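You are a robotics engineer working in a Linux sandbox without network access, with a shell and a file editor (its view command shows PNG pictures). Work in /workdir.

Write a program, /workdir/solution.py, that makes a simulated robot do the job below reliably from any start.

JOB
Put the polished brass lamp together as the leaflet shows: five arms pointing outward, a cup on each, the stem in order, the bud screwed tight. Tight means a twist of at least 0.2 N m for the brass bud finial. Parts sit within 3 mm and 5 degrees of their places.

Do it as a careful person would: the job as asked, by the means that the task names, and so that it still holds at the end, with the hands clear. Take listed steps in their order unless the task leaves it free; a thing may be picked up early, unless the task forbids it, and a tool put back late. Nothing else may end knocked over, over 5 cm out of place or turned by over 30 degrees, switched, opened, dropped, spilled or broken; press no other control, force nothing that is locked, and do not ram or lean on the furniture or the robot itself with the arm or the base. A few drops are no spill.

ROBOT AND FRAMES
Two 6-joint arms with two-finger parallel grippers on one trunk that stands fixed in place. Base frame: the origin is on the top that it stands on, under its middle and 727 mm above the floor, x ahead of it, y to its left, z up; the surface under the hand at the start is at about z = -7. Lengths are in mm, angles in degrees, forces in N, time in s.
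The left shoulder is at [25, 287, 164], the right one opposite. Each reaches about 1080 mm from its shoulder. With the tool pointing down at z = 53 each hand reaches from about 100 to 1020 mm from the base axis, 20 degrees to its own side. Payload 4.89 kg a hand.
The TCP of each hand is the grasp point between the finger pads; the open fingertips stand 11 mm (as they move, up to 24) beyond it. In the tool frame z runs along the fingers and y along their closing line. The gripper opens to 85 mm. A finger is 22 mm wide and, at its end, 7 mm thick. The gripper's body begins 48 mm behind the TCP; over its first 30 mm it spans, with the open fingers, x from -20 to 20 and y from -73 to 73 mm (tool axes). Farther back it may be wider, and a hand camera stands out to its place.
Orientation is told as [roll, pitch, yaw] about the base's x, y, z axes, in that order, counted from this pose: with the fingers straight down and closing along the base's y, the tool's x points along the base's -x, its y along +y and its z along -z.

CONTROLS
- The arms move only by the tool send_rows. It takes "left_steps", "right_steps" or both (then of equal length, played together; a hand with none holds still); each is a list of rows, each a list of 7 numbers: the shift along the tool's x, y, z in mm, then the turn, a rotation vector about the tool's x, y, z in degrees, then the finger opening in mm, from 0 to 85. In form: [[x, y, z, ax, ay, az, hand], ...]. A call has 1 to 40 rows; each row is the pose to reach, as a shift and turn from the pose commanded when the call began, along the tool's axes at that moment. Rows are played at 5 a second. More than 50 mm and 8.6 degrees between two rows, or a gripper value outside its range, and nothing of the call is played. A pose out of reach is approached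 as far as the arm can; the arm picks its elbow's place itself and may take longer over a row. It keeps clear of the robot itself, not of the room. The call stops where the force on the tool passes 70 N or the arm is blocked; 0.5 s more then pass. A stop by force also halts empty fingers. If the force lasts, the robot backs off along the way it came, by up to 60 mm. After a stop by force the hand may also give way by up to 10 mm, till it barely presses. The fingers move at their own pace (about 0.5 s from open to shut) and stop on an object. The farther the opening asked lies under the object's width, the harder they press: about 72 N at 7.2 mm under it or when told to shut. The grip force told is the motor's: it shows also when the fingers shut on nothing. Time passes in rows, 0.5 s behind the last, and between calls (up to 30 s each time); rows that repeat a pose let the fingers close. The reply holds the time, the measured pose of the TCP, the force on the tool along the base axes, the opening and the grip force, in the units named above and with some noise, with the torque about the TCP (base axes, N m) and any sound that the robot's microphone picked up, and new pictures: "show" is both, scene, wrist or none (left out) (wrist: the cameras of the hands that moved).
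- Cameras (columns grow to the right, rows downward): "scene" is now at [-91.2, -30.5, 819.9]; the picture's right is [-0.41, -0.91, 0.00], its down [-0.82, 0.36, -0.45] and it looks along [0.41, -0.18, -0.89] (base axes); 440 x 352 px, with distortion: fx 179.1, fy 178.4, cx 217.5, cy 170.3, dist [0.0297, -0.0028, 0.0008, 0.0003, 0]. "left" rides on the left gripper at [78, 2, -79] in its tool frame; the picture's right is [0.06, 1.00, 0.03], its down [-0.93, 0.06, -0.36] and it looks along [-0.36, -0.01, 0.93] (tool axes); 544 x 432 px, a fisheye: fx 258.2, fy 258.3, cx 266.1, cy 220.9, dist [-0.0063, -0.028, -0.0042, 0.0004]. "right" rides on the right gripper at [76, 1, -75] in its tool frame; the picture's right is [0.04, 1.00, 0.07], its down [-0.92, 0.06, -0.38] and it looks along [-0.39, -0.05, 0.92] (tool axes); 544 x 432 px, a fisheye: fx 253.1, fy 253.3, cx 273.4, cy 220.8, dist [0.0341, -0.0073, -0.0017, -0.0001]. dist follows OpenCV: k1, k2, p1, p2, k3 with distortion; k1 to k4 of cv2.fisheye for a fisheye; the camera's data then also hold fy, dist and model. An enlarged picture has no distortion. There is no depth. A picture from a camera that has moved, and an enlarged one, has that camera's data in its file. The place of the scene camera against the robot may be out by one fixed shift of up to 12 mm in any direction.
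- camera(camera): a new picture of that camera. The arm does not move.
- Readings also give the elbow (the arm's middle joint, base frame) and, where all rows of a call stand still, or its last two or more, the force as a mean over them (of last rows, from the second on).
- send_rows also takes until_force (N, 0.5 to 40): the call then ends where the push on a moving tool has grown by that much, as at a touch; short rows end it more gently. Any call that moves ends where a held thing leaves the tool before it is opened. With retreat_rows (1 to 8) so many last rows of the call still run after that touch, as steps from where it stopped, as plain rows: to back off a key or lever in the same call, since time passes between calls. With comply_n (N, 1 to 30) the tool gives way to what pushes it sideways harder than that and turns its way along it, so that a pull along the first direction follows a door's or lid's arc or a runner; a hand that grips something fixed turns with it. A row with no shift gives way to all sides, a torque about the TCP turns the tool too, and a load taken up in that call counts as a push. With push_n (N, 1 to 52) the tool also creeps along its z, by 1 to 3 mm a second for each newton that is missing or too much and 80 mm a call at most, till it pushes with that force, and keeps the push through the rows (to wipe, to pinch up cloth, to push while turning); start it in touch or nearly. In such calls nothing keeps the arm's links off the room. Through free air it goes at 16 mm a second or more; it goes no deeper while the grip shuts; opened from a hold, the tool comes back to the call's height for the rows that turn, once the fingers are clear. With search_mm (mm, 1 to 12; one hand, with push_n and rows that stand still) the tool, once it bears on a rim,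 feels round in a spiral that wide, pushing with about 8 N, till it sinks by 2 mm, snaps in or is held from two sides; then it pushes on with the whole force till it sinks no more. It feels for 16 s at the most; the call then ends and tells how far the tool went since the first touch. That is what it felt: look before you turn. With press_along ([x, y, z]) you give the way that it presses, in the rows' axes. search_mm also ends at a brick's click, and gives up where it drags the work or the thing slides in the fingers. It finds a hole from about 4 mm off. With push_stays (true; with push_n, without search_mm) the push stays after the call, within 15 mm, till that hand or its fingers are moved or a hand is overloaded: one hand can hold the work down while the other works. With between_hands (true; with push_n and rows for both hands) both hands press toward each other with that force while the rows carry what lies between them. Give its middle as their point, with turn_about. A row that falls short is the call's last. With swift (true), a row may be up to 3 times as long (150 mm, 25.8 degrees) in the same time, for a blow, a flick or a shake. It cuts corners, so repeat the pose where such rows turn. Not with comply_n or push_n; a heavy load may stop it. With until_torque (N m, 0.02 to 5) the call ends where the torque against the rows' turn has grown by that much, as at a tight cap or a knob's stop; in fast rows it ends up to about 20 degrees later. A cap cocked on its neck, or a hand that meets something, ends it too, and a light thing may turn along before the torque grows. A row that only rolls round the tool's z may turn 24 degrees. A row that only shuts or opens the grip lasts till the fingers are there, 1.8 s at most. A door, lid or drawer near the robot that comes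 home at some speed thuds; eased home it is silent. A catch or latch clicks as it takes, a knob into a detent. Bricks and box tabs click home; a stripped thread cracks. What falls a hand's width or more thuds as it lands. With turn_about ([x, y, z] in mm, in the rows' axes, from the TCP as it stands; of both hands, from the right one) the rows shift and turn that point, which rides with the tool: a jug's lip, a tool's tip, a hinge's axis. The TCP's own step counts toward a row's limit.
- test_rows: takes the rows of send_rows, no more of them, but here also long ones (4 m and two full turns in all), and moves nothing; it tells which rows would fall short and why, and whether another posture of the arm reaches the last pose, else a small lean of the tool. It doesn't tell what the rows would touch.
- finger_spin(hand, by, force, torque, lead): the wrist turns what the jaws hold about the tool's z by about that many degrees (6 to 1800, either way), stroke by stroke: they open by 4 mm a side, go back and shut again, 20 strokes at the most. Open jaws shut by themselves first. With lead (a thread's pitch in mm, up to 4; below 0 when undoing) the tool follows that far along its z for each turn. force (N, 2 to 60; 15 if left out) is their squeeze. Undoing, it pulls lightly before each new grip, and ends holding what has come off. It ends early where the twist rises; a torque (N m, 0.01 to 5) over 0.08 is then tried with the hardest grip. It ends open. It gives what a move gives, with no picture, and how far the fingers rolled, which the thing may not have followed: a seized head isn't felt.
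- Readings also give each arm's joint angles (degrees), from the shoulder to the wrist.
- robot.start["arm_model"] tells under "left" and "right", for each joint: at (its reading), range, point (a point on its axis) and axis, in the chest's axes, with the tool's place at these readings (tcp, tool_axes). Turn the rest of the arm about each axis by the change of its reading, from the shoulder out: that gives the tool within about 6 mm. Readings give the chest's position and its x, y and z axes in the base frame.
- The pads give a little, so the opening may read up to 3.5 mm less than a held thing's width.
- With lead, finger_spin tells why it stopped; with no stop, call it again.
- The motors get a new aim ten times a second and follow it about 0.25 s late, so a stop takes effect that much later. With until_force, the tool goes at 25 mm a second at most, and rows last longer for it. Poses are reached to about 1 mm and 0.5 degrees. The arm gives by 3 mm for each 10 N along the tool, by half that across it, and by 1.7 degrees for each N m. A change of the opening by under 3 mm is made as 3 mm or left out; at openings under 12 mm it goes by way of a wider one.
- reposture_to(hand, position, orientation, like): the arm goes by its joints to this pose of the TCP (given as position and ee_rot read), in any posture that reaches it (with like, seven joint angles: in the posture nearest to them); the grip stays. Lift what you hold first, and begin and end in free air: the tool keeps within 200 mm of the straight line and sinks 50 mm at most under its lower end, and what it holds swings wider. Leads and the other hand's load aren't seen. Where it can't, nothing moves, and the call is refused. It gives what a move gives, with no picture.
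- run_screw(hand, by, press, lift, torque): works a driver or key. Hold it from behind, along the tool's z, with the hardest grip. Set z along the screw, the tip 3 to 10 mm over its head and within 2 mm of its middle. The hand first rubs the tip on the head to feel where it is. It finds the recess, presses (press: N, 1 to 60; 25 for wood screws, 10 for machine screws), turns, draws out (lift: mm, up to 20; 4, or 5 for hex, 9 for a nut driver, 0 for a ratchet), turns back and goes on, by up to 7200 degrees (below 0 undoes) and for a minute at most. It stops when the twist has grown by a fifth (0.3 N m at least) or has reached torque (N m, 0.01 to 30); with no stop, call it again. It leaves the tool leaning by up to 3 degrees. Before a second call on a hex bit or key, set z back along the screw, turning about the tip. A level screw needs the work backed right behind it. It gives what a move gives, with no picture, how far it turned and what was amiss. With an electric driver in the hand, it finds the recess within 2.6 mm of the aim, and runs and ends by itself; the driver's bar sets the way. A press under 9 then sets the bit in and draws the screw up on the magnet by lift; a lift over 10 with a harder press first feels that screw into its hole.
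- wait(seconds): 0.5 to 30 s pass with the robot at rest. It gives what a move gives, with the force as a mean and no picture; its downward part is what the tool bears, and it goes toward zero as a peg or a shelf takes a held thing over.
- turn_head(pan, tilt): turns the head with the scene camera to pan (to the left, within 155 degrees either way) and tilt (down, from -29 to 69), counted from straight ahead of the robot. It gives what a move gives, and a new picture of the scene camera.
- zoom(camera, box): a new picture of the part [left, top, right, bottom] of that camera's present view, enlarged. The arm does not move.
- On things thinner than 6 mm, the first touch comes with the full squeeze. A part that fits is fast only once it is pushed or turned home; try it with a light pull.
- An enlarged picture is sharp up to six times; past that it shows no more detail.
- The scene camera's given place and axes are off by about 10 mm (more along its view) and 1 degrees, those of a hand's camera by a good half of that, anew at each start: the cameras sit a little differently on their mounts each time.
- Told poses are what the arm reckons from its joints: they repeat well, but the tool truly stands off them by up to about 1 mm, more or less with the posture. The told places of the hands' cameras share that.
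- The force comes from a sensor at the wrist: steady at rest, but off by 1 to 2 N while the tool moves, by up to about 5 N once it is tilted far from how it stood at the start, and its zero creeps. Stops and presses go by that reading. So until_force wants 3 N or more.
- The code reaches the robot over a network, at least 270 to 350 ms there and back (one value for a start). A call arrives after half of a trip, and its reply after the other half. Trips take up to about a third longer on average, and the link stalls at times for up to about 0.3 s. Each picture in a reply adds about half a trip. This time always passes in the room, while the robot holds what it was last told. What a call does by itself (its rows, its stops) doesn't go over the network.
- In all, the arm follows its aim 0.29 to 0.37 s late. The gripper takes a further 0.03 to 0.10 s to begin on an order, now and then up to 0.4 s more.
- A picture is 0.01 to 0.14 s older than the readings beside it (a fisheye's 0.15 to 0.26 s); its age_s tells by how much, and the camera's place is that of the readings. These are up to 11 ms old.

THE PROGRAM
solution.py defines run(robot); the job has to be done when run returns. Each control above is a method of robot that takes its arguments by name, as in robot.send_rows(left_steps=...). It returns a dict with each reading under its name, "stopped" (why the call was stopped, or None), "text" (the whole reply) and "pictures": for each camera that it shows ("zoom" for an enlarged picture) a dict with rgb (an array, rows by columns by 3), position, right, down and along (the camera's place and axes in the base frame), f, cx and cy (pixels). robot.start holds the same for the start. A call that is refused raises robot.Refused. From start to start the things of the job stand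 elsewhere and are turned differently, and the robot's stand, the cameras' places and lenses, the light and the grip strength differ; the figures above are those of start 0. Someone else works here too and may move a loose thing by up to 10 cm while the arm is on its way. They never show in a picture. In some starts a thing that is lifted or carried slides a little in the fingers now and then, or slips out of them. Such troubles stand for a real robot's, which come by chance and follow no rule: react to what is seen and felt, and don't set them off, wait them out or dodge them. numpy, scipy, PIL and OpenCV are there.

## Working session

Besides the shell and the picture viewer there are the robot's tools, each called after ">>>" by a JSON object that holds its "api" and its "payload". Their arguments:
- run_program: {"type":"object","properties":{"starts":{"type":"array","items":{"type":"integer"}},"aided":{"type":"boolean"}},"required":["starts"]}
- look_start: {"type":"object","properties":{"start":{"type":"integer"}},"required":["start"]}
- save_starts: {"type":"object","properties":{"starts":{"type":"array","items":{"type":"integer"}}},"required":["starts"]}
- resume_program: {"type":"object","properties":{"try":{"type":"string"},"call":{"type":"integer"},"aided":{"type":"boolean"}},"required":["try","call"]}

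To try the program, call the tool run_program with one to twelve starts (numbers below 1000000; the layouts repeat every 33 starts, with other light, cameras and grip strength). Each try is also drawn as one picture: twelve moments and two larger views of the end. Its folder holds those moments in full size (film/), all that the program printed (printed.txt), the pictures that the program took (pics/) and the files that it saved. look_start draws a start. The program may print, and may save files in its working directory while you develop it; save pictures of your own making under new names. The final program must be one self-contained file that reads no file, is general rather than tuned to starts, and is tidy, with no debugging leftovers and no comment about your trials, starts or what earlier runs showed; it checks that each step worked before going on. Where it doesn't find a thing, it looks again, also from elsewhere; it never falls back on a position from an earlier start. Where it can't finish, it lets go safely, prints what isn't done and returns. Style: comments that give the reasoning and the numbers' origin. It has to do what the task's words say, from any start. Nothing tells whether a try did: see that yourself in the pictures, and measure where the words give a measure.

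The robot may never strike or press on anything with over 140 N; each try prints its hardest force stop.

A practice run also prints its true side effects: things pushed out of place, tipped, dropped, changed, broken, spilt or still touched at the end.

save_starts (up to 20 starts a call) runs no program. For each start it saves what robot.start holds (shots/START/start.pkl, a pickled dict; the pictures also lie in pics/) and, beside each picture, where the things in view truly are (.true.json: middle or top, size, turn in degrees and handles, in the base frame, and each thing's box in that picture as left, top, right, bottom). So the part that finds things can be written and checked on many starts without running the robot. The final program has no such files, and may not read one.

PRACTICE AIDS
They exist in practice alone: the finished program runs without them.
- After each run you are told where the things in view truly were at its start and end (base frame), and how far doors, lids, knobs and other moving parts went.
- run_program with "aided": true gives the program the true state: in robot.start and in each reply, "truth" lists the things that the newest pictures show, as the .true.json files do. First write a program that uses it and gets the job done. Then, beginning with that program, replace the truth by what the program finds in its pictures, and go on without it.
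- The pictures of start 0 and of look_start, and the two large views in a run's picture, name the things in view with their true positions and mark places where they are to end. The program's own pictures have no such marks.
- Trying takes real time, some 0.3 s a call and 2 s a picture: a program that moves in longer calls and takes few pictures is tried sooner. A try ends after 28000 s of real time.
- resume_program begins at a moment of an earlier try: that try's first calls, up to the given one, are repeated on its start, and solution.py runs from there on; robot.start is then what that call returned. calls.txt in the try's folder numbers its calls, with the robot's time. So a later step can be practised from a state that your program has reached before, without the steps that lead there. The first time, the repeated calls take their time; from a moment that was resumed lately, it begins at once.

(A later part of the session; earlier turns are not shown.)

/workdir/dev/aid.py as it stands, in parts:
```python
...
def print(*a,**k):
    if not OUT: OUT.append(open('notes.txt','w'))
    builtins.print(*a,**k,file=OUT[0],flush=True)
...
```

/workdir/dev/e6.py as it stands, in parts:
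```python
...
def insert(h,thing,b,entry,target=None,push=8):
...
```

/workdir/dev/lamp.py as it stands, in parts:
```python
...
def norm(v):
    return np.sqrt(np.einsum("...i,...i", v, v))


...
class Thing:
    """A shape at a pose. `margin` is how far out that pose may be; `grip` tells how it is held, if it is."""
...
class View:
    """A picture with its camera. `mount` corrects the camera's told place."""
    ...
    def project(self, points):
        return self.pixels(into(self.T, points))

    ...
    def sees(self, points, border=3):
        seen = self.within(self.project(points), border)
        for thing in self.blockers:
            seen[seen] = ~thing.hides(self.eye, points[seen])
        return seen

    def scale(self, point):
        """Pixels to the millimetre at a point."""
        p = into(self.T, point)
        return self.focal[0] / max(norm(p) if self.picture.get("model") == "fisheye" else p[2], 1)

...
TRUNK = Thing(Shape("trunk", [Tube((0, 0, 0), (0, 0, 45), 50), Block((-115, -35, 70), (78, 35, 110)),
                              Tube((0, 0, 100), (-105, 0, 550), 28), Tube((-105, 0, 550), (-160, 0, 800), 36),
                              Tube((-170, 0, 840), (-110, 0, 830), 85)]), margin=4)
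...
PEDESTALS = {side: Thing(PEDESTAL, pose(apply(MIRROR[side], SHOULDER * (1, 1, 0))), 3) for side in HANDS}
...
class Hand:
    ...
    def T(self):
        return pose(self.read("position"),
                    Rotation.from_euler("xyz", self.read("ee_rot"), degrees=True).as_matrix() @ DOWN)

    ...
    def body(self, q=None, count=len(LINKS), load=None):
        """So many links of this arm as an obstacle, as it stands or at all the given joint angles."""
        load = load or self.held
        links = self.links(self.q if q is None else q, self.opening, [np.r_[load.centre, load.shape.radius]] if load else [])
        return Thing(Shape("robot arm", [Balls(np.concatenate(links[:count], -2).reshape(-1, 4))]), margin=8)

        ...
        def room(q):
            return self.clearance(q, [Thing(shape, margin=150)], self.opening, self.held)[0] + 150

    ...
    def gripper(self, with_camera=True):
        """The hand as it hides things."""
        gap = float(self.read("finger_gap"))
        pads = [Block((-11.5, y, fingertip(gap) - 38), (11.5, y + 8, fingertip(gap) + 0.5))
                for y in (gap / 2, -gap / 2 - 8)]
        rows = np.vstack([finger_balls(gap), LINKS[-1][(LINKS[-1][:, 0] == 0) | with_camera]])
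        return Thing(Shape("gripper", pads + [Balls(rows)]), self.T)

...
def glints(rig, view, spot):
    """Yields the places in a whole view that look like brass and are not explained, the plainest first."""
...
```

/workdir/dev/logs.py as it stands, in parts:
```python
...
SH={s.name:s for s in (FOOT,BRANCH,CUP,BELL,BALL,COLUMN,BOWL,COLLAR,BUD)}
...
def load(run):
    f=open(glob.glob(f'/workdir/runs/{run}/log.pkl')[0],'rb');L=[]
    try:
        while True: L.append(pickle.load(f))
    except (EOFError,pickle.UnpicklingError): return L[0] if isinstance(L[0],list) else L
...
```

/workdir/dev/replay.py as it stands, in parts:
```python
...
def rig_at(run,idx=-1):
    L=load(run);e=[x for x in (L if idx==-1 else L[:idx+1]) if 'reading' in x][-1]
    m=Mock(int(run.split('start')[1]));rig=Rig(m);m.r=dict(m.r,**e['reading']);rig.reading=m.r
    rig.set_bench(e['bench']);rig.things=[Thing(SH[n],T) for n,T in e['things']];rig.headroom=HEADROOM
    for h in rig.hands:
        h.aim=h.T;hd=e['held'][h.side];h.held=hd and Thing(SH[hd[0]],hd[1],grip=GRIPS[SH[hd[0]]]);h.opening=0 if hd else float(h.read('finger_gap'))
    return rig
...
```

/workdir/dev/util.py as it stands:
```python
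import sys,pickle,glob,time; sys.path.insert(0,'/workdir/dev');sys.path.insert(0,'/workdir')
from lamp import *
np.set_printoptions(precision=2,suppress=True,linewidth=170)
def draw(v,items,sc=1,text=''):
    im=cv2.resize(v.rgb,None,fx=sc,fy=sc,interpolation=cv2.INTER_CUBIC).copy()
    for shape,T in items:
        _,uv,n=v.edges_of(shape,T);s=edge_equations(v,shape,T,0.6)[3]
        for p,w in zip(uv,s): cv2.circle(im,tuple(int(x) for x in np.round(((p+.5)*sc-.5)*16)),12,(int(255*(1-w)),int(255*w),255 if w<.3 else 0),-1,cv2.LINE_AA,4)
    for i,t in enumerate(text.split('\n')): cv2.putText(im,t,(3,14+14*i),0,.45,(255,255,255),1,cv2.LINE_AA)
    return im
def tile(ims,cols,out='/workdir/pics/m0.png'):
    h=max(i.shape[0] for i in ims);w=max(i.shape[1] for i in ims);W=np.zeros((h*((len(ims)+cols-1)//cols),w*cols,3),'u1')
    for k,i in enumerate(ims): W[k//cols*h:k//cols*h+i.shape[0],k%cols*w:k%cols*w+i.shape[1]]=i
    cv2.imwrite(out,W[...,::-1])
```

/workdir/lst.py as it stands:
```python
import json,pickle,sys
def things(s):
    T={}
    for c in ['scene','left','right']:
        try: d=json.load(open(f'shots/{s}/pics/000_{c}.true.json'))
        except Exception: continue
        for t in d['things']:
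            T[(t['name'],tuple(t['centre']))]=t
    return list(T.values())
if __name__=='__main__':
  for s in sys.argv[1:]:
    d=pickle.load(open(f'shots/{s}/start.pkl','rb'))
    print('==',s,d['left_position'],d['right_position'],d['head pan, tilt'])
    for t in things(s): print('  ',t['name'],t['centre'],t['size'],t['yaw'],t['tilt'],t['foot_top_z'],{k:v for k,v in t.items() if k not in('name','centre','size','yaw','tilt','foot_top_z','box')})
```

```bash
cd /workdir && for s in 345 357 360 361 362; do echo "== $s"; grep -n -B8 -A8 "fingers shut to 0" runs/039_start$s/notes.txt | cut -c1-200; done | head -120
```

```text
== 345
113-112 618s gripped gap=29.7 F=[0.40 0.70 -0.20] off=[-0.37 0.44 0.11]
114-113 630s held best=column [365.0 -199.6 314.2 t0.6 h-9.8] moved=[0.21 0.02 0.47] turn=[0.47 0.61 -0.18] share=0.852 gap=[29.70]
115-114 630s lamp best=foot [365.2 -200.1 6.1 t0.0 h20.2] moved=[0.15 -0.19 0.00] share=0.805 n=396
116-115 642s peck height=0.0389 entry=108 offset=[0.00 0.00 0.00] F=[0.50 0.60 -0.30] at=[0.16 -0.12]
117-116 651s placed best=column [365.1 -200.4 158.8 t0.2 h20.2] moved=[-0.05 -0.33 0.70] share=0.826 n=163
118-117 651s pick side=right part=bowl T=[309.6 -404.0 47.2 t164.8 h31.2] out=[0.00 0.00 90.00] cost=120 pitch=-15
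119-118 672s again best=bowl [307.4 -405.4 6.3 t0.4 h-92.0] moved=[0.31 0.37 0.08] share=0.808 in_view=1
120-119 681s gripped gap=0 F=[-0.10 -0.70 1.30] off=[0.08 0.43 0.41]
121:Trouble: the fingers shut to 0 mm, which is not the bowl's width.
122-120 694s whole spot=[299.37 -399.04 14.09]
123-121 694s glint score=0.167 busy=0.167 yellow=1.42
124-122 694s recognise place=[369.36 -343.17 20.09] best=bowl [364.0 -343.3 6.3 t0.6 h-119.4] share=0.825 proof=78 rival=0 in_view=1 propped=False
125-123 694s pick side=right part=bowl T=[363.9 -342.9 47.6 t179.4 h-168.2] out=[0.00 0.00 90.00] cost=96.9 pitch=0
126-124 702s again best=bowl [363.7 -343.4 6.3 t0.6 h-119.4] moved=[-0.32 -0.14 -0.01] share=0.781 in_view=1
127-125 710s gripped gap=19.9 F=[0.70 2.60 0.50] off=[0.42 0.29 0.08]
128-126 720s held best=bowl [365.3 -199.7 313.9 t0.6 h-49.9] moved=[0.11 -0.61 0.49] turn=[-0.66 0.07 0.00] share=0.834 gap=[19.90]
129-127 720s lamp best=foot [365.0 -200.3 6.1 t0.0 h20.2] moved=[-0.15 -0.19 0.02] share=0.853 n=307
== 357
105-104 513s peck height=95.4 entry=108 offset=[0.00 0.00 0.00] F=[0.60 -0.50 2.40] at=[0.16 0.38]
106-105 517s peck height=95.4 entry=108 offset=[0.73 0.32 -0.00] F=[0.20 -1.00 2.20] at=[-0.07 -0.44]
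107-106 522s peck height=95.4 entry=108 offset=[0.85 -0.27 -0.00] F=[-0.30 -0.20 2.40] at=[-0.09 0.15]
108-107 530s peck height=-0.182 entry=108 offset=[-0.73 -0.32 0.00] F=[0.00 0.20 0.50] at=[0.40 0.20]
109-108 540s placed best=column [346.0 -35.1 156.9 t0.2 h23.5] moved=[-0.65 0.16 0.34] share=0.809 n=140
110-109 540s pick side=right part=bowl T=[436.8 -390.8 45.9 t180.0 h-70.0] out=[0.00 0.00 90.00] cost=76.1 pitch=0
111-110 544s again best=bowl [437.2 -390.8 4.6 t0.0 h0.0] moved=[0.38 0.05 -0.01] share=0.866 in_view=1
112-111 552s gripped gap=0 F=[-0.20 -0.20 0.50] off=[-0.31 -0.22 0.27]
113:Trouble: the fingers shut to 0 mm, which is not the bowl's width.
114-112 564s whole spot=[446.26 -398.39 12.60]
115-113 564s glint score=0.13 busy=0.13 yellow=1.12
116-114 564s recognise place=[427.91 -304.37 18.60] best=bowl [427.7 -310.7 4.6 t0.0 h0.0] share=0.883 proof=89.8 rival=0 in_view=0.949 propped=False
117-115 564s pick side=right part=bowl T=[427.7 -310.7 45.9 t180.0 h-81.7] out=[0.00 0.00 90.00] cost=82.7 pitch=0
118-116 571s again best=bowl [427.2 -310.8 4.6 t0.0 h0.0] moved=[-0.53 -0.09 0.02] share=0.884 in_view=1
119-117 580s gripped gap=20 F=[-1.20 0.00 1.10] off=[0.31 0.11 0.30]
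120-118 588s held best=bowl [346.5 -35.0 313.0 t0.3 h73.6] moved=[-0.40 0.11 0.06] turn=[-0.08 0.16 0.00] share=0.839 gap=[20.00]
121-119 588s lamp best=foot [346.8 -35.2 4.5 t0.0 h23.5] moved=[0.20 0.13 -0.00] share=0.888 n=319
== 360
55-54 127s recognise place=[250.66 -832.70 5.66] best=ball [234.3 -851.1 16.8 t117.1 h-95.8] share=0.371 proof=-5.86 rival=0 in_view=1 propped=False
56-55 127s glint score=0.0258 busy=0.0329 yellow=0.496
57-56 127s recognise place=[261.59 -863.08 5.66] best=ball [263.3 -877.0 9.4 t83.4 h-92.4] share=0.363 proof=-6.55 rival=0 in_view=1 propped=False
58-57 127s glint score=0.0252 busy=0.0539 yellow=0.417
59-58 127s recognise place=[-39.13 -513.73 5.66] best=ball [-6.1 -497.3 1.1 t49.8 h153.0] share=0.377 proof=-2.91 rival=0 in_view=0.677 propped=False
60-59 127s pick side=right part=bud T=[317.2 -329.6 30.3 t146.5 h-74.8] out=[0.00 0.00 90.00] cost=179 pitch=-55
61-60 177s again best=bud [327.9 -368.5 15.1 t89.1 h24.7] moved=[-0.14 0.76 0.06] share=0.83 in_view=1
62-61 184s gripped gap=0 F=[0.50 1.10 0.30] off=[0.21 -0.36 -0.04]
63:Trouble: the fingers shut to 0 mm, which is not the bud's width.
64-62 201s whole spot=[326.54 -336.10 8.66]
65-63 201s glint score=0.0577 busy=0.0577 yellow=0.732
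66-64 201s recognise place=[328.16 -474.40 14.66] best=ball [345.0 -456.9 24.6 t111.6 h-91.8] share=0.396 proof=-4.17 rival=0 in_view=0.955 propped=False
67-65 201s glint score=0.0563 busy=0.0672 yellow=0.51
68-66 201s recognise place=[339.83 -419.82 14.66] best=bud [329.4 -468.6 14.8 t88.6 h4.0] share=0.714 proof=31 rival=1.12 in_view=0.985 propped=False
69-67 216s lamp best=foot [224.5 -140.6 0.4 t0.0 h-36.5] moved=[0.22 0.09 0.01] share=0.82 n=571
70-68 221s gripped gap=8 F=[0.40 1.80 2.70] off=[0.62 0.14 0.00]
71-69 223s lifted F=[0.90 1.00 -28.20] z=2.79
== 361
133-132 579s gripped gap=39.7 F=[0.70 -0.40 -0.20] off=[-0.53 0.48 0.07]
134-133 592s held best=bell [317.5 -114.9 303.4 t0.4 h177.7] moved=[-0.05 0.10 -0.29] turn=[0.01 0.33 -0.01] share=0.8 gap=[39.70]
135-134 592s lamp best=foot [317.1 -114.6 3.7 t0.0 h-32.4] moved=[0.25 0.33 -0.05] share=0.821 n=345
136-135 606s peck height=0.047 entry=147 offset=[0.00 0.00 0.00] F=[0.00 -0.10 -0.20] at=[-0.58 -0.33]
137-136 617s placed best=bell [316.9 -114.6 101.3 t0.2 h-32.4] moved=[-0.17 -0.09 -0.38] share=0.843 n=122
138-137 617s pick side=left part=ball T=[560.8 -29.9 21.6 t142.0 h-94.0] out=[0.00 0.00 90.00] cost=48.3 pitch=-38
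139-138 642s again best=ball [561.5 -23.2 -5.9 t0.0 h0.0] moved=[0.31 -0.04 -0.00] share=0.763 in_view=1
140-139 650s gripped gap=0 F=[1.60 0.10 -0.20] off=[-0.56 -0.08 0.67]
141:Trouble: the fingers shut to 0 mm, which is not the ball's width.
142-140 663s whole spot=[563.03 -22.59 11.12]
143-141 663s glint score=0.123 busy=0.123 yellow=0.903
144-142 663s recognise place=[589.73 -119.99 8.12] best=ball [589.8 -119.2 -5.9 t0.0 h-0.0] share=0.523 proof=4.46 rival=0 in_view=1 propped=False
145-143 663s glint score=0.0503 busy=0.0503 yellow=0.845
146-144 663s recognise place=[570.03 -141.39 8.12] best=ball [589.7 -119.3 -5.9 t0.0 h-0.0] share=0.499 proof=2.41 rival=0 in_view=1 propped=False
147-145 663s glint score=0.0464 busy=0.0464 yellow=0.769
148-146 663s recognise place=[586.34 -91.03 8.12] best=ball [589.7 -119.1 -5.9 t0.0 h-0.0] share=0.612 proof=12 rival=2.24 in_view=1 propped=False
149-147 663s glint score=0.0443 busy=0.0443 yellow=0.742
== 362
45-44 171s held best=ball [577.7 -126.6 88.0 t0.1 h-130.2] moved=[0.15 0.27 -0.08] turn=[-0.05 -0.32 0.01] share=0.852 gap=[37.70]
46-45 186s pick side=left part=bowl T=[233.7 -330.5 48.5 t165.0 h164.7] out=[0.00 0.00 90.00] cost=261 pitch=-15
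47-46 193s again best=bowl [236.1 -331.3 7.4 t0.0 h0.0] moved=[-0.45 -0.06 -0.06] share=0.797 in_view=1
48-47 206s gripped gap=19.7 F=[0.10 1.80 -0.20] off=[0.38 -0.39 -0.05]
49-48 222s held best=bowl [260.2 421.6 88.7 t0.3 h180.0] moved=[0.08 -0.87 -0.15] turn=[-0.07 -0.06 0.02] share=0.791 gap=[19.70]
50-49 237s pick side=left part=bud T=[204.8 -106.4 37.7 t156.0 h-43.8] out=[0.00 0.00 90.00] cost=361 pitch=65
51-50 253s again best=bud [178.7 -79.4 21.4 t87.9 h-106.1] moved=[2.12 -0.06 0.19] share=0.789 in_view=1
52-51 261s gripped gap=0 F=[-0.10 0.20 1.60] off=[0.12 0.07 0.74]
53:Trouble: the fingers shut to 0 mm, which is not the bud's width.
54-52 277s whole spot=[204.87 -101.55 15.44]
55-53 277s glint score=0.127 busy=0.127 yellow=1.01
56-54 277s recognise place=[229.97 -136.68 21.44] best=bud [228.6 -132.9 21.4 t88.1 h-133.3] share=0.802 proof=42.3 rival=0 in_view=1 propped=False
57-55 277s pick side=left part=bud T=[249.1 -161.1 37.6 t164.9 h132.7] out=[0.00 0.00 90.00] cost=330 pitch=-90
58-56 290s again best=bud [227.6 -133.2 21.3 t87.7 h-132.6] moved=[-1.01 -0.35 0.11] share=0.775 in_view=1
59-57 298s gripped gap=29.6 F=[1.10 1.20 0.30] off=[-0.12 0.13 -0.18]
60-58 308s held best=bud [615.3 -260.9 101.5 t87.7 h105.7] moved=[-0.40 -0.18 0.79] turn=[-0.00 -0.40 0.42] share=0.84 gap=[29.60]
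61-59 323s pick side=left part=arm T=[273.5 106.1 72.1 t159.5 h101.0] out=[0.00 0.00 75.00] cost=338 pitch=-17
```

```bash
cd /workdir && sed -n 60,140p src/40_rig.py; sed -n 425,451p src/40_rig.py; sed -n 20,50p runs/039_start356/calls.txt | cut -c1-200
```

```text
    def __init__(self, robot):
        self.robot, self.reading = robot, robot.start
        self.bench, self.room, self.things, self.holes = np.eye(4), [], [], {}   # `holes` are the rack's
        self.headroom = ROD_TOP + 10   # until it is known where the rod stands
        self.hands = [Hand(self, side) for side in HANDS]
        self.hands[0].other, self.hands[1].other = self.hands[::-1]
        self.workers = list(self.hands)   # a hand whose camera cannot be calibrated only makes room
        self.random, self.whim = np.random.default_rng(0), 0   # `whim` shuffles the costs, to try a step another way
        self.lost_at = None               # where a part went missing
        self.hunches = []                 # branches that were seen only faintly, and from where

    def call(self, control, **arguments):
        try:
            reply = getattr(self.robot, control)(**arguments)
        except self.robot.Refused as refusal:
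            raise Trouble(f"{control} was refused: {refusal}") from None
        if "left_position" in reply:
            self.reading = reply
        return reply

    def set_bench(self, bench, doubt=0):
        self.bench, self.room = bench, furniture(bench)
        for thing in self.room[1:]:
            thing.margin += doubt

    def mark_hole(self, branch):
        """Notes the hole that a branch stands in, if it is one of the rack's, so that a branch can be put back."""
        mouth = apply(branch.T, -PEG / 2 * UP) + PEG / 2 * UP
        if branch.pegged and self.room[1].distance(mouth) < 3:
            self.holes[round(into(self.bench, mouth)[0] / HOLE_PITCH)] = pose(mouth, axes_along(UP, branch.T[:3, 0]))

    def forget(self, part):
        self.things = [t for t in self.things if t is not part]

    def lose(self, part):
        self.forget(part)
        self.lost_at = part.centre

    def whims(self, count):
        return self.random.uniform(0, self.whim, count)

    @contextlib.contextmanager
    def without(self, part, but_with=()):
        """For planning ahead, to when a part has been picked up or others have been put on."""
        things, self.things = self.things, [t for t in self.things if t is not part] + list(but_with)
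        try:
            yield
        finally:
            self.things = things

    def face(self, point, eyes, costs=0, but=(), hands=None, beside=False):
        """Brings the camera that gets there best to one of the eyes. Gives its hand, or None.

        The other arm makes room, unless the camera is to stand `beside` it.
        """
        options = [(*hand.vantage(point, eyes, costs, but, beside), hand) for hand in hands or self.workers]
        for _, q, hand in sorted(options, key=lambda option: option[0]):
            with contextlib.suppress(NoWay):
                if q is not None:
                    if beside:
                        hand.travel(q)
                    else:
                        hand.go([q])
                    return hand
        return None

    def zoom(self, camera, whole, point, radius):
        """An enlarged picture of a ball round a point. `whole` is the camera's present view."""
        middle = np.clip(whole.project(point), 0, whole.size)
        half = max(radius * whole.scale(point), whole.size[0] / 12)   # no more detail past six times
        low, high = np.clip([middle - half, middle + half], 0, whole.size).round().astype(int)
        return self.call("zoom", camera=camera, box=[*map(int, low), *map(int, high)])["pictures"]["zoom"]


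class Hand:
    def __init__(self, rig, side):
        self.rig, self.side, self.other = rig, side, None
        self.aim, self.opening = self.T, 85.0   # as last commanded
        self.held = None                        # a Thing in the tool's frame
        self.way_out = None                     # while the tool is down among things: the pose that it came from
        costs += [600 * np.any([t.hides(eye, probes) for t in walls if t.distance(point) > 0], 0).mean() for eye in eyes]
        # The point is kept 10 degrees over the picture's middle, away from the fingers.
        rolls = pose(axes=rot(np.outer(np.arange(0, 360, 30), UP)) @ rot(-10 * EX)) @ inv(self.camera @ self.mount)
        q = joints_for(self.side, np.concatenate([pose(eye, axes_along(point - eye)) @ rolls for eye in eyes]))
        costs = np.repeat(costs, len(rolls)) + 0.25 * norm((q - self.q) * LEVERS) + strain(q)
        costs[~self.can_swing(q)] = np.inf
        order = np.argsort(costs)[:np.isfinite(costs).sum()]
        for some in (order[i:i + 30] for i in range(0, len(order), 30)):
            for i in some[self.leeway(q[some], obstacles, self.opening, self.held) > BERTH]:
                if not self.body(q[i], 4).hides(eyes[i // len(rolls)], point[None])[0]:
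                    return costs[i], q[i]
        return np.inf, None

    def look(self, point=None, radius=None, but=()):
        """The camera's whole view, or an enlarged one of a ball round a point."""
        if point is None:
            picture = self.rig.call("camera", camera=self.side)["pictures"][self.side]
        else:
            whole = View(self.lens)
            whole.T = self.T @ self.camera @ self.mount
            picture = self.rig.zoom(self.side, whole, point, radius)
        blockers = [Thing(t.shape, t.T) for t in self.rig.things + self.rig.room[1:3] if t not in but]
        for hand in self.rig.hands:
            blockers += [hand.gripper(hand is not self), hand.body(count=4), PEDESTALS[hand.side]]
            if hand.held and hand.held not in but:
                blockers.append(Thing(hand.held.shape, hand.T @ hand.held.T, 1))
        return View(picture, self.mount, blockers + [TRUNK])
20 46.6 s zoom
21 49.8 s send_rows
22 51.4 s send_rows
23 51.7 s zoom
24 55.6 s send_rows
25 57.6 s send_rows
26 60.2 s send_rows
27 60.5 s zoom
28 64.6 s send_rows
29 65.0 s zoom
30 68.5 s send_rows
31 68.9 s zoom
32 69.7 s zoom
33 70.6 s zoom
34 71.4 s zoom
35 72.2 s zoom
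36 75.3 s send_rows
37 75.7 s camera
38 76.4 s zoom
39 80.8 s zoom
40 85.3 s zoom
41 89.8 s zoom
42 94.4 s zoom
43 101.4 s send_rows
44 101.8 s camera
45 103.9 s send_rows
46 104.3 s camera
47 105.0 s zoom
48 109.4 s zoom
49 114.0 s zoom
50 118.8 s zoom
```

```bash
cd /workdir && cat src/50_find.py
```

```text
# ----------------------------------------------------------------------------
# Finding the mat, the foot and the loose parts.
# ----------------------------------------------------------------------------

MAT_MIDDLE, BRAID = (MAT.low + MAT.high) * (0.5, 0.5, 0), 6   # a light braid, 6 mm wide, hems the dark mat


def find_mat(views, guess, reach, turns, cell, slack):
    """The bench frame that lays the mat's outline best on the braid, and how much braid was seen.

    It looks `reach` mm round the guess; the views may disagree by `slack` mm.
    """
    sides = np.round(((MAT.high - MAT.low)[:2] - BRAID) / cell).astype(int)
    spare, beside = round(reach / cell), round(7 / cell) + 1
    ground = grid(*((np.arange(-spare, n + spare + 1) - n / 2) * cell for n in sides))
    frames = [guess @ pose(MAT_MIDDLE, rot(turn * UP)) for turn in turns]
    scores = np.zeros((len(views), len(turns), 2 * spare + 1, 2 * spare + 1), np.float32)
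    for view, maps in zip(views, scores):
        green = np.log(view.rgb[..., 1].astype(np.float32) + 16)
        for frame, score in zip(frames, maps):
            uv = view.project(apply(frame, ground))
            light, red = sample(green, uv), sample(view.channels[..., 1], uv) * view.within(uv)
            for axis, inward in itertools.product((0, 1), (1, -1)):
                # The braid is much lighter than the red mat on one side, and no darker than the table.
                inner, outer = (light - np.roll(light, -way * beside, axis) for way in (inward, -inward))
                braid = np.clip(np.minimum(inner, outer + 0.08) / 0.25, 0, 1) \
                    * np.clip(np.roll(red, -inward * beside, axis) / 0.15 - 1.3, 0, 1)
                run = np.cumsum(np.moveaxis(braid, axis, 0), 1)
                run = run[:2 * spare + 1] if inward > 0 else run[sides[axis]:]
                score += np.moveaxis(run[:, sides[1 - axis]:] - run[:, :2 * spare + 1], 0, axis) / (2 * sides.sum())
    window = np.array([1, round(slack / cell), round(slack / cell)])
    agreed = sum(ndimage.maximum_filter(s, 2 * window + 1) + 0.1 * s for s in scores)
    k, *shift = np.unravel_index(agreed.argmax(), agreed.shape)
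    return frames[k] @ pose(np.r_[np.subtract(shift, spare) * cell, 0] - MAT_MIDDLE), agreed.max() / 1.1


TWO_ENDED = (BALL, COLUMN, COLLAR)   # these are the same either way up


def attitudes(shape, sight):
    """The ways that a loose part may be turned, 12 to 20 degrees apart. `sight` points to the camera."""
    def ring(count):
        return rot(np.outer(np.linspace(0, 360, max(round(count), 1), endpoint=False), UP))

    if shape is BRANCH:
        turned = [ring(30) @ rot(aspect * EY) @ side
                  for aspect in range(0, 181, 20) for side in ring(18 * np.sin(np.radians(aspect)))]
    else:   # a turned part looks the same from all sides
        turned = [ring(24 * np.sin(np.radians(aspect))) @ rot(aspect * EY)
                  for aspect in range(0, 91 if shape in TWO_ENDED else 181, 15)]
    return axes_along(sight) @ np.concatenate(turned)


def height_over_ground(bench, points):
    p = into(bench, points)
    on_mat = np.all((p[..., :2] > MAT.low[:2]) & (p[..., :2] < MAT.high[:2]), -1)
    return p[..., 2] - np.where(on_mat, 0, TABLE.high[2])


def on_ground(bench, part):
    """Whether a part rests on the bench, and not only on the rack, the lamp or another part."""
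    return height_over_ground(bench, part.skin).min() < 3


def settled(bench, shape, T, eye):
    """The pose slid along the line of sight until the part rests on the mat or the table."""
    sight = eye - apply(T, shape.centre)
    for _ in range(2):
        T = pose(-sight / sight[2] * height_over_ground(bench, apply(T, shape.skin)).min()) @ T
    return T


def fit_lying(bench, shape, T, view, lean=10):
    """Refines the pose of a part that rests on the bench."""
    for reach in FINE:
        T, support = fit(shape, settled(bench, shape, T, view.eye), [view], [reach], (3, 3, 0.1, lean, lean, lean))
    return T, support


def fit_propped(shape, T, view):
    """Refines the pose of a part that may rest on anything. Its size in the picture tells how far off it is."""
    return fit(shape, T, [view], (4, *FINE), (3, 3, 15, 10, 10, 10), axes_along(view.eye - T[:3, 3]))


def recognise(rig, view, place, radius, kinds, but=(), fallen=()):
    """The part that lies within `radius` of a place, as a Thing, or None if none is plain to see.

    Only `fallen` kinds are looked for on top of other things.
    """
    fits, others = [], [t for t in rig.things if t not in but]
    for shape in kinds:
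        coarse = view.shrunk(place, 24 / min(shape.radius, 35))   # so that 15 degrees make a few pixels
        shifts = disc(max(radius, shape.radius - 5), 1.5 / coarse.scale(place))
        found = sweep(coarse, shape, pose(place, attitudes(shape, view.eye - place)) @ pose(-shape.centre), shifts)
        # Seen edge on, a branch matches any straight edge, so it needs many more guesses.
        found = [T for score, T in found[:25 if shape is BRANCH else 5] if score > 0.3]
        ways = [partial(fit_lying, rig.bench)] + [fit_propped] * (shape in fallen)
        guesses = [(T, way, 0) for T in found for way in ways]
        if shape is not BRANCH:   # in doubt, it stands upright
            guesses += [(T, partial(ways[0], lean=0), 3) for _, T in sweep(coarse, shape, [pose(place - shape.centre)], shifts)]
        for T, way, bonus in guesses:
            T, support = way(shape, T, view)
            part = Thing(shape, T)
            if way is fit_propped and proof(support) > 0:   # it must touch something, and sink into nothing
                gaps = [t.distance(part.skin).min() for t in rig.room[:2] + others]
                if min(gaps[1:]) > 4 or min(gaps) < -4:
                    continue
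            if all(t.distance(part.centre) > (-4 if shape is BRANCH else 6) for t in others):
                fits.append((proof(support) + bonus - 5 * (way is fit_propped), way, part))
    if not fits:
        return None
    _, way, best = max(fits, key=lambda f: f[0])
    best.T, support = way(best.shape, best.T, view)
    rival = max([0] + [p for p, _, t in fits if t.shape is not best.shape and norm(t.centre - best.centre) < 20])
    in_view = view.part_in_view(best.shape, best.T)
    note("recognise", view, place=place, best=(best.shape.name, best.T), share=share(support), proof=proof(support), rival=rival, in_view=in_view, propped=way is fit_propped)
    lead = 2 if abs(unit(view.eye - best.centre) @ best.axis) > 0.96 else 1.3   # end on, all turned parts are mere rings
    if in_view < 0.65:
        return None
    if share(support) > (0.58 if best.shape is BRANCH else 0.64) and proof(support) > max(lead * rival, 20):
        return best
    if best.shape is BRANCH and share(support) > 0.45:
        # A thin tube's rim may mirror the mat away. Such a faint find counts if it is made from two sides.
        for i, (hunch, eye) in enumerate(rig.hunches):
            if hunch.distance(best.skin).max() < 4 and angle(eye - best.centre, view.eye - best.centre) > 12:
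                del rig.hunches[i]
                return best
        rig.hunches.append((best, view.eye))
    return None


def glints(rig, view, spot):
    """Yields the places in a whole view that look like brass and are not explained, the plainest first."""
    cell, along = 2, np.arange(-330, 330, 2)
    plan = grid(along, along, -3) + into(rig.bench, spot) * (1, 1, 0)
    ground = apply(rig.bench, plan)
    rough = ground[1::3, 1::3]
    clear = good_sight(view, rough.reshape(-1, 3), 1.15).reshape(rough.shape[:2])
    off_braid = np.abs(box_distance(plan[..., :2], MAT.low[:2], MAT.high[:2]) + 1) > 10
    flat = sample(view.channels, view.project(ground))
    gx, gy = (cv2.Sobel(flat, cv2.CV_32F, *d, scale=1 / 8) for d in ((1, 0), (0, 1)))
    known, tried = list(rig.things), np.zeros(ground.shape[:2], bool)
    for _ in range(10):
        for thing in set(rig.things) - set(known):
            clear &= ~thing.hides(view.eye, rough.reshape(-1, 3)).reshape(clear.shape)
        known = list(rig.things)
        mask = np.kron(ndimage.minimum_filter(clear, 5), np.ones((3, 3), np.float32))
        # A straight edge has slopes in one direction only; a part has them in all.
        xx, xy, yy = (cv2.GaussianBlur((a * b).sum(-1) * mask * off_braid, (0, 0), 12 / cell)
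                      for a, b in ((gx, gx), (gx, gy), (gy, gy)))
        busy = np.sqrt(np.maximum((xx + yy) / 2 - np.hypot((xx - yy) / 2, xy), 0))
        # Brass has far more green than blue, unlike the mat, the braid and the robot.
        yellow = ndimage.maximum_filter(cv2.blur(flat[..., 2] * mask, (3, 3)), 15)
        score = busy * np.clip(4 * yellow - 1.2, 0, 1) * mask * ~tried
        peak = np.unravel_index(score.argmax(), score.shape)
        if score[peak] < 0.025:
            return
        tried |= norm(ground - ground[peak]) < 30
        sight = view.eye - ground[peak]
        note("glint", None, score=score[peak], busy=busy[peak], yellow=yellow[peak])
        yield ground[peak] + sight / sight[2] * (14 - height_over_ground(rig.bench, ground[peak]))


def good_sight(view, points, stretch=1.0):
    """Which points are in view, near enough and from high enough to make out a part."""
    sight = view.eye - points
    good = (norm(sight) < 480 * stretch) & (angle(sight, UP) < 46 * stretch)
    good[good] = view.sees(points[good], 12)
    return good


STEM = (BELL, BALL, COLUMN, BOWL, COLLAR)
KIT = collections.Counter([*STEM, BUD] + 5 * [BRANCH, CUP])


def known_parts(rig):
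    return collections.Counter(t.shape for t in rig.things + [h.held for h in rig.hands] if t and t.shape in KIT)


def missing_parts(rig):
    return KIT - known_parts(rig)


def survey(rig, looks):
    """Looks over the bench until all parts of the kit are known; first near the place where one went missing."""
    find_branches(rig)
    near, rig.lost_at = rig.lost_at, None
    cells = grid(np.arange(-390, 391, 20), np.arange(-1000, 531, 20), 8)
    far = MAT.distance(cells) if near is None else norm((cells - into(rig.bench, near))[..., :2])
    chance, cells = np.exp(-far / 80), apply(rig.bench, cells)
    for thing in rig.room[1:] + rig.things + [TRUNK, *PEDESTALS.values()]:
        chance *= np.minimum(thing.distance(cells), thing.distance(cells + 40 * UP)) > 5
    for _ in range(looks):
        missing = missing_parts(rig)
        if not missing:
            return
        spot = cells.reshape(-1, 3)[np.argmax(ndimage.gaussian_filter(chance, 4) * chance ** 0.3)]
        eyes = around(spot, [300, 380], [58, 72])
        hand = rig.face(spot, eyes, rig.random.uniform(0, 60, len(eyes)))
        chance[norm(cells - spot) < (30 if hand else 100)] *= 0.1
        if not hand:
            continue
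        whole = hand.look()
        note("whole", whole, spot=spot)
        seen = ndimage.binary_erosion(good_sight(whole, cells.reshape(-1, 3)).reshape(chance.shape))
        left = np.where(seen, 0.01, 1)
        kinds = [shape for shape in KIT if shape is not BRANCH or shape in missing]
        fallen, size = missing if sum(missing.values()) < 3 else (), 100 if BRANCH in missing else 70
        for place in glints(rig, whole, spot):
            part = whole.sees(place[None]).all() and recognise(rig, hand.look(place, size), place, 32, kinds, (), fallen)
            if part:
                rig.things.append(part)
            else:   # worth a look from elsewhere
                left[norm(cells - place) < 40] = 0.5
        chance *= left
        surplus = known_parts(rig) - KIT   # then one of that kind was mistaken: all get another look
        for part in [t for t in rig.things if t.shape in surplus and on_ground(rig.bench, t)]:
            rig.forget(part)
            chance[norm(cells - part.centre) < 40] = 3


def fit_foot(view, guesses, radius, doubt=(10, 10, 10, 0.5, 0.5, 0)):
    """Finds the foot within `radius` of any of the guessed poses; gives its pose and share of support."""
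    best = sweep(view.shrunk(guesses[0][:3, 3], 0.6), PLAIN_FOOT, guesses, disc(radius, 2.5))
    T, support = fit(PLAIN_FOOT, best[0][1] if best else guesses[0], [view], (5, 4, 3, 2, 1.5, 1, 1), doubt)
    return pose(T[:3, 3], guesses[0][:3, :3]), share(support)


def turned_to_sockets(T, views):
    """The foot's pose turned about the rod so that its sockets lie on the seen ones."""
    def support(turned):
        return sum(edge_equations(view, SOCKETS, turned, 1.0)[3].sum() for view in views)

    return max((T @ pose(axes=rot(turn * UP)) for turn in range(-36, 36, 2)), key=support)


def spot_foot(rig):
    """Looks for the foot, wherever on the mat it stands. Gives its pose, the hand and its whole view."""
    guesses = pose(apply(rig.bench, grid(np.arange(-200, 201, 40), np.arange(-640, 181, 40)).reshape(-1, 3)))
    for offset in (0, 0, -200, 200):
        spot = apply(rig.bench, MAT_MIDDLE + offset * EY)
        eyes = around(spot, [450, 500], [66, 74])
        hand = rig.face(spot, eyes, rig.random.uniform(0, 60, len(eyes)))
        if hand:
            whole = hand.look()
            T = fit_foot(whole, guesses, 30)[0]
            T, seen = fit_foot(hand.look(apply(T, 60 * UP), 110), [T], 20)
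            note("spot", whole, T=T, share=seen)
            if seen > 0.5:
                return T, hand, whole
    raise Trouble("the foot was not found")


def calibrate(hand, foot):
    """Measures the foot's place and the camera's true place on the hand together, from four sides.

    Once the foot's place is known, it is kept, and two sides will do for the other hand.
    """
    hub, views, places, known = apply(foot.T, 80 * UP), [], [], not foot.margin
    home = heading(hand.shoulder.T[:3, 3] - hub)
    for elevation, turn in ((45, -70), (65, 0), (32, 30), (55, 100), (50, -30), (60, 60), (70, 180), (40, -120)):
        eyes = around(hub, [260, 340, 420], [elevation], home + turn + np.array([-20, 0, 20]))
        if len(views) < 4 and hand.rig.face(hub, eyes, 3 * norm(eyes - hub), [foot], [hand]):
            view = hand.look(hub, 80, [foot])
            T, seen = fit_foot(view, [foot.T], 35)
            note("foot", view, T=T, share=seen)
            if seen > 0.5:
                views.append(view)
                places.append(T[:3, 3] - (view.eye - view.told[:3, 3]))
    if len(views) < 3 - known:
        raise Trouble("the foot could not be seen from enough sides")
    # First the shifts alone: the foot stands where it was seen, plus the camera's shift.
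    doubt = np.array(3 * [0.5 if known else 50] + [1e-3, 1e-3, 5] + [10, 10, 10, 1, 1, 1])
    shifts = solve(np.vstack([np.c_[np.eye(3), -v.told[:3, :3]] for v in views]), np.ravel(places - foot.T[:3, 3]),
                   np.ones(3 * len(views)), 1 / np.r_[doubt[:3], doubt[6:9]] ** 2)
    T, mount = pose(shifts[:3]) @ foot.T, pose(shifts[3:])
    for reach in (4, 3, 2, 1.5, 1.2, 1, 0.7, 0.7):
        for view in views:
            view.T = view.told @ mount
        if reach == 1:
            T = turned_to_sockets(T, views)
        own, lens, offsets, support = map(np.concatenate, zip(*(edge_equations(v, FOOT, T, reach) for v in views)))
        gone = np.r_[(T - foot.T)[:3, 3] @ T[:3, :3], 0, 0, 0, mount[:3, 3], rotvec(mount[:3, :3])]
        step = solve(np.c_[own, lens], offsets, support / reach ** 2, 1 / doubt ** 2, -gone)
        T, mount = nudge(T, step[:6], FOOT.centre), nudge(mount, step[6:])
    note("calibrated", None, side=hand.side, T=T, mount=mount, share=share(support))
    if share(support) < 0.6:
        raise Trouble("the views of the foot disagree")
    hand.mount, foot.T, foot.margin = mount, T, 0


# A branch in the rack tips by the play of its peg. One that slips out of the fingers
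# over its hole mostly comes to rest with the peg's tip in the mouth and its bend on the mat.
STANCES = (pose(axes=rot(3 * EY)), pose((8, 0, 11), rot(33 * EY)))


def find_branches(rig):
    """Finds the branches that stand in the rack's five holes, whichever way they point.

    They tell the rack's place better than the mat does, so the bench is moved to suit them.
    """
    middle, offsets = apply(rig.bench, (0, 0, 40)), []
    for _ in range(2 if rig.holes else 4):
        eyes = around(middle, [300], [55, 65])
        hand = missing_parts(rig)[BRANCH] and rig.face(middle, eyes, rig.random.uniform(0, 100, len(eyes)))
        for number in range(-2, 3) if hand else []:
            hole = rig.bench @ pose((number * HOLE_PITCH, -40, 34.5))
            if any(t.distance(apply(hole, 10 * UP)) < 10 for t in rig.things) or not missing_parts(rig)[BRANCH]:
                continue
            view = hand.look(hole[:3, 3], 95)
            poses = [hole @ pose(axes=rot(turn * UP)) @ stance for turn in range(0, 360, 90) for stance in STANCES]
            fits = [fit(BRANCH, T, [view], FINE, (3, 3, 0.05 if Thing(BRANCH, T).pegged else 3, 2, 3, 3))
                    for _, T in sweep(view.shrunk(middle, 1.0), BRANCH, poses, disc(10, 1))[:3]]
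            T, support = max(fits, key=lambda f: share(f[1]), default=(hole, np.zeros(0)))
            note("branch", view, T=T, off=into(hole, T[:3, 3]), share=share(support))
            branch = Thing(BRANCH, T)
            if share(support) > (0.42 if branch.pegged else 0.55):
                rig.things.append(branch)
                if branch.pegged and number not in rig.holes:
                    rig.mark_hole(branch)
                    offsets.append((T - hole)[:3, 3] * (1, 1, 0))
    if offsets:
        rig.set_bench(pose(np.median(offsets, 0)) @ rig.bench)


def spot_bench(rig, again):
    """A first idea of the bench from the pictures at the start. If need be, the head looks about for more."""
    views = [View(picture) for picture in rig.robot.start["pictures"].values()]
    for pans in ((), (-30, 0, 30))[again:]:
        views += [View(rig.call("turn_head", pan=pan, tilt=60)["pictures"]["scene"]) for pan in pans]
        # The mat may lie anywhere in the arms' reach ahead, more or less across the robot.
        bench, braid = find_mat(views, pose((350, 350, 4)), 560, np.arange(-48, 40, 2), 5, 15)
        if braid > 0.7:
            return bench
    raise Trouble("the mat was not found")


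def get_bearings(rig, again=False):
    """Finds the bench and the foot, and calibrates both hand cameras. Gives the foot."""
    bench = spot_bench(rig, again)
    rig.set_bench(bench, 25)
    for hand in rig.hands:   # up over the rod, wherever that is
        if hand.T[2, 3] < ROD_TOP + 70:
            hand.move(pose((ROD_TOP + 75 - hand.T[2, 3]) * UP) @ hand.T)
    T, hand, whole = spot_foot(rig)
    foot = Thing(FOOT, T, 20)
    rig.things, rig.headroom = [foot], HEADROOM
    calibrate(hand, foot)
    whole.T, bench[2, 3] = whole.told @ hand.mount, foot.T[2, 3]
    rig.set_bench(find_mat([whole], bench, 45, np.arange(-3, 3.1, 0.25), 1.5, 0)[0])
    note("bench", None, T=rig.bench)
    try:
        calibrate(hand.other, foot)
    except Trouble:
        rig.workers = [hand]
    return foot
```

```bash
cd /workdir && sed -n 1,75p src/20_vision.py; cat dev/replay.py
```

```text
# ----------------------------------------------------------------------------
# Seeing. Polished brass mirrors the mat and the room, so its colour says
# little; parts are known by their edges, and placed by fitting their shapes.
# ----------------------------------------------------------------------------

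FINE = (3, 2, 1.5, 1, 1, 0.7, 0.7)   # mm; how far each round of a fit looks for edges


def sample(image, uv):
    """Bilinear look-up of an image at an (n, m, 2) array of pixels."""
    return cv2.remap(image, uv.astype(np.float32), None, cv2.INTER_LINEAR)


class View:
    """A picture with its camera. `mount` corrects the camera's told place."""

    BINS = 12   # edge directions that the coarse search tells apart

    def __init__(self, picture, mount=np.eye(4), blockers=()):
        self.picture, self.rgb = picture, picture["rgb"]
        self.told = pose(picture["position"], axes_along(picture["along"], picture["right"]))
        self.T = self.told @ mount
        self.size = np.array(self.rgb.shape[1::-1])
        self.focal = np.array([picture["f"], picture.get("fy", picture["f"])])
        self.middle = np.array([picture["cx"], picture["cy"]])
        self.blockers = list(blockers)   # the things that may stand before what is looked for

    @property
    def eye(self):
        return self.T[:3, 3]

    def pixels(self, p):
        """Pixels of points in the camera's own frame, after OpenCV's lens models."""
        model = self.picture.get("model")
        if model == "fisheye":
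            r = np.hypot(p[..., 0], p[..., 1]) + 1e-9
            t = np.arctan2(r, p[..., 2])
            bent = t * np.polyval([*self.picture["dist"][::-1], 1], t * t)
            xy = p[..., :2] * np.where(t < 1.0, bent / r, 99)[..., None]   # black beyond 1 rad
        else:
            xy = p[..., :2] / np.maximum(p[..., 2:], 1e-3)
            if model:
                k1, k2 = self.picture["dist"][:2]   # the other terms are under a pixel
                r2 = np.minimum(np.sum(xy * xy, -1, keepdims=True), 4)
                xy = xy * (1 + k1 * r2 + k2 * r2 * r2)
        return xy * self.focal + self.middle

    def project(self, points):
        return self.pixels(into(self.T, points))

    def within(self, uv, border=3):
        return np.all((uv > border) & (uv < self.size - 1 - border), -1)

    def sees(self, points, border=3):
        seen = self.within(self.project(points), border)
        for thing in self.blockers:
            seen[seen] = ~thing.hides(self.eye, points[seen])
        return seen

    def scale(self, point):
        """Pixels to the millimetre at a point."""
        p = into(self.T, point)
        return self.focal[0] / max(norm(p) if self.picture.get("model") == "fisheye" else p[2], 1)

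    @cached_property
    def channels(self):
        """Log brightness and two log colour ratios: a shadow changes only the first."""
        r, g, b = np.log(cv2.GaussianBlur(self.rgb.astype(np.float32), (0, 0), 0.8) + 16).transpose(2, 0, 1)
        return np.dstack([(r + g + b) / 3, 1.5 * (r - g), 1.5 * (g - b)])

    @cached_property
    def slopes(self):
        """The channels' slopes along columns and rows."""
        return [cv2.Sobel(self.channels, cv2.CV_32F, *d, scale=1 / 8) for d in ((1, 0), (0, 1))]
from logs import *
from scipy.spatial.transform import Rotation
class Mock:
    class Refused(Exception): pass
    def __init__(s,n,reading=None):
        s.start=pickle.load(open(f'/workdir/shots/{n%33}/start.pkl','rb'));s.r=dict(s.start);s.later=reading
    def T(s,h): return pose(s.r[h+'_position'],Rotation.from_euler('xyz',s.r[h+'_ee_rot'],degrees=True).as_matrix()@DOWN)
    def send_rows(s,**k):
        s.r=dict(s.r,stopped=None)
        for h in HANDS:
            rows=k.get(h+'_steps')
            if not rows: continue
            T0=s.T(h);P=T0;assert len(rows)<=40
            for r in rows:
                T=T0@pose(r[:3],rot(r[3:6]));D=inv(P)@T;P=T
                assert norm(D[:3,3])<=50 and norm(rotvec(D[:3,:3]))<=8.6,(D,)
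            q=joints_for(h,T)
            if not np.isnan(q[0]): s.r[h+'_joint angles']=np.insert(q,2,0)
            s.r[h+'_position']=T[:3,3];s.r[h+'_ee_rot']=Rotation.from_matrix(T[:3,:3]@DOWN).as_euler('xyz',degrees=True);s.r[h+'_finger_gap']=rows[-1][6] or s.width
            s.r['time']=round(s.r['time']+.2*len(rows)+.85,1)
        return s.r
    width=30
    def wait(s,seconds): return s.r
def rig_at(run,idx=-1):
    L=load(run);e=[x for x in (L if idx==-1 else L[:idx+1]) if 'reading' in x][-1]
    m=Mock(int(run.split('start')[1]));rig=Rig(m);m.r=dict(m.r,**e['reading']);rig.reading=m.r
    rig.set_bench(e['bench']);rig.things=[Thing(SH[n],T) for n,T in e['things']];rig.headroom=HEADROOM
    for h in rig.hands:
        h.aim=h.T;hd=e['held'][h.side];h.held=hd and Thing(SH[hd[0]],hd[1],grip=GRIPS[SH[hd[0]]]);h.opening=0 if hd else float(h.read('finger_gap'))
    return rig
from lst import things as true_things
def rig_true(n):
    m=Mock(n);rig=Rig(m);truth=true_things(n)
    if isinstance(truth,dict): truth=truth['things']
    C=np.array([a['centre'] for a in truth if 'arm' in a['name']]);d=C[-1]-C[0]
    z0=[t for t in truth if 'foot' in t['name']][0]['foot_top_z'][0]
    rig.set_bench(pose([*C.mean(0)[:2],z0],rot(heading(d)*UP)));rig.headroom=HEADROOM
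    for t in truth:
        s=KIND.get(t['name'])
        if s is None: continue
        R=rot((t['yaw']-18*(s is FOOT))*UP)
        if s is BRANCH: R=rig.bench[:3,:3]@rot(90*UP)@rot(t['tilt']*EY)
        elif t['tilt']>3: R=R@rot(t['tilt']*EX)
        T=pose(t['centre'],R)@pose(-s.centre)
        if s not in(BRANCH,FOOT): T=settled(rig.bench,s,T,T[:3,3]+1e5*UP)
        rig.things.append(Thing(s,T))
    rig.foot=[t for t in rig.things if t.shape is FOOT][0]
    return rig
def why(h,q,but=(),op=24,other=True,held=None):
    q=np.atleast_2d(q);s,low=h.clearance(q,[],op,held)
    return [(t.shape.name,c) for t in h.obstacles(*but)+[h.other.body()]*other if (c:=round(float(h.clearance(q,[t],op,held)[0].min()),1))<min(15,s.min()-.1)],'self',int(s.min()),'low',int(low.min())
def dump(rig,n): pickle.dump([dict(tag='x',bench=rig.bench,things=[(t.shape.name,t.T) for t in rig.things],reading={a:b for a,b in rig.reading.items() if a not in('pictures',)},held={h.side:h.held and (h.held.shape.name,h.held.T) for h in rig.hands})],open(os.makedirs(f'/workdir/runs/mock_start{n}',exist_ok=True) or f'/workdir/runs/mock_start{n}/log.pkl','wb'))
import os
```

```bash
cd /workdir && cat dev/logs.py; cat > dev/t40.py <<'E'
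import sys;sys.path.insert(0,'dev')
from replay import *
import lamp
L=load('039_start356');e=L[17]
rig=rig_at('039_start356',27)
rig.things.append(Thing(SH[L[27]['best'][0]],L[27]['best'][1]))
pic=dict(e['pic']);
if pic['rgb'].ndim!=3: pic['rgb']=cv2.imdecode(pic['rgb'],1)
print({k:v for k,v in pic.items() if k!='rgb'})
bl=[Thing(t.shape,t.T) for t in rig.things+rig.room[1:3]]
side=min(rig.hands,key=lambda h:norm(h.T[:3,3]-pic['position']));print(side.side)
for h in rig.hands: bl+=[h.gripper(h is not side),h.body(count=4),PEDESTALS[h.side]]
v=View(pic,e['mount'],bl+[TRUNK])
for p in glints(rig,v,e['spot']):
    m=v.project(p);half=max(70*v.scale(p),v.size[0]/12)
    print(p,m,half,np.clip([m-half,m+half],0,v.size).round(),v.sees(p[None]))
E
python3 dev/t40.py
```

```text
from util import *
import lamp
SH={s.name:s for s in (FOOT,BRANCH,CUP,BELL,BALL,COLUMN,BOWL,COLLAR,BUD)}
KIND={'branch lamp foot':FOOT,'brass lamp arm':BRANCH,'small oil cup':CUP,'brass bell piece':BELL,'brass ball piece':BALL,'brass column':COLUMN,'large oil bowl':BOWL,'brass collar':COLLAR,'brass bud finial':BUD}
NOTES=[]
lamp.note=lambda tag,view=None,**k:NOTES.append(dict(tag=tag,**k))
def load(run):
    f=open(glob.glob(f'/workdir/runs/{run}/log.pkl')[0],'rb');L=[]
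    try:
        while True: L.append(pickle.load(f))
    except (EOFError,pickle.UnpicklingError): return L[0] if isinstance(L[0],list) else L
class FakeRig:
    def __init__(s,e):
        s.reading=e['reading'];s.bench=e['bench'];s.room=furniture(s.bench);s.things=[Thing(SH[n],T) for n,T in e['things'] if n in SH];s.hands=[]
        for side in HANDS:
            h=Hand.__new__(Hand);h.rig,h.side=s,side;hd=e['held'][side];h.held=hd and Thing(SH[hd[0]],hd[1],grip=GRIPS[SH[hd[0]]]);h.opening=float(h.read('finger_gap'));s.hands.append(h)
        s.hands[0].other,s.hands[1].other=s.hands[::-1]
def scene(e,but=lambda t:False):
    rig=FakeRig(e);pic={**e['pic'],'rgb':cv2.imdecode(e['pic']['rgb'],1)}
    h=min(rig.hands,key=lambda h:norm(h.T[:3,3]-pic['position']))
    B=[t for t in rig.things+rig.room[1:3] if not but(t)]+[h.gripper(False),h.body(count=4),h.other.gripper(),h.other.body(count=4),TRUNK,*PEDESTALS.values()]
    return rig,h,View(pic,e['mount'],B)
def truths(e):
    t=e['truth'] or []
    return [x for x in (t['things'] if isinstance(t,dict) else t) if x['name'] in KIND]
{'position': array([ 481.3, -393.6,  290.7]), 'right': array([ 0.96,  0.03, -0.26]), 'down': array([ 0.03, -1.  ,  0.01]), 'along': array([-0.26, -0.02, -0.96]), 'f': 249.0, 'cx': 270.4, 'cy': 207.0, 'fy': 249.1, 'dist': array([ 0.01, -0.02, -0.01,  0.  ]), 'model': 'fisheye', 'age_s': 0.201}
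right
[ 704.04 -218.03    5.37] [483.1   84.07] 45.333333333333336 [[438.  39.]
 [528. 129.]] [ True]
[ 165.92 -329.06    5.37] [131.16 157.19] 45.333333333333336 [[ 86. 112.]
 [176. 203.]] [ True]
```

```bash
cd /workdir && python3 - <<'E'
import pickle,glob,numpy as np
t=np.linspace(0,np.pi/2,200);R=[]
for f in glob.glob('shots/*/start.pkl'):
    s=pickle.load(open(f,'rb'))
    for c in('left','right'):
        d=s['pictures'][c]['dist'];b=t*np.polyval([*d[::-1],1],t*t);R.append((b.max(),np.interp(1,t,b)))
R=np.array(R);print(len(R),np.sort(R[:,0]).round(2)[:20],R[:,1].min(),R[:,1].max())
E
grep -n "\.look(" src/*.py | cut -c1-170
```

```text
120 [1.17 1.18 1.2  1.21 1.25 1.26 1.26 1.29 1.3  1.3  1.3  1.31 1.31 1.32
 1.33 1.33 1.33 1.34 1.34 1.34] 0.9414948658279115 1.059900749525625
src/50_find.py:204:        whole = hand.look()
src/50_find.py:211:            part = whole.sees(place[None]).all() and recognise(rig, hand.look(place, size), place, 32, kinds, (), fallen)
src/50_find.py:246:            whole = hand.look()
src/50_find.py:248:            T, seen = fit_foot(hand.look(apply(T, 60 * UP), 110), [T], 20)
src/50_find.py:265:            view = hand.look(hub, 80, [foot])
src/50_find.py:311:            view = hand.look(hole[:3, 3], 95)
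src/60_work.py:118:        view = hand.look(before, shape.radius + 25, [part])
src/60_work.py:132:        wider = hand.look(before, shape.radius + 55, [part])
src/60_work.py:209:    view, slides = hand.look(centre, shape.radius + 15, [held]), disc(20, 1) @ axes.T[[0, 2, 1]]
src/60_work.py:216:        side_view = hand.other.look(centre, shape.radius + 25, [held])
src/70_lamp.py:61:                T, _ = fit_foot(hand.look(hub, 190, own), [foot.T], 115, (10, 10, 0.03, 0, 0, 0))
src/70_lamp.py:62:                view = hand.look(apply(T, 80 * UP), 130 if self.parts else 80, own)
src/70_lamp.py:147:        view = hand.look(apply(base.T, point), size, [base])
src/70_lamp.py:210:            view = hand.look(centre, shape.radius + 20, [part])
```

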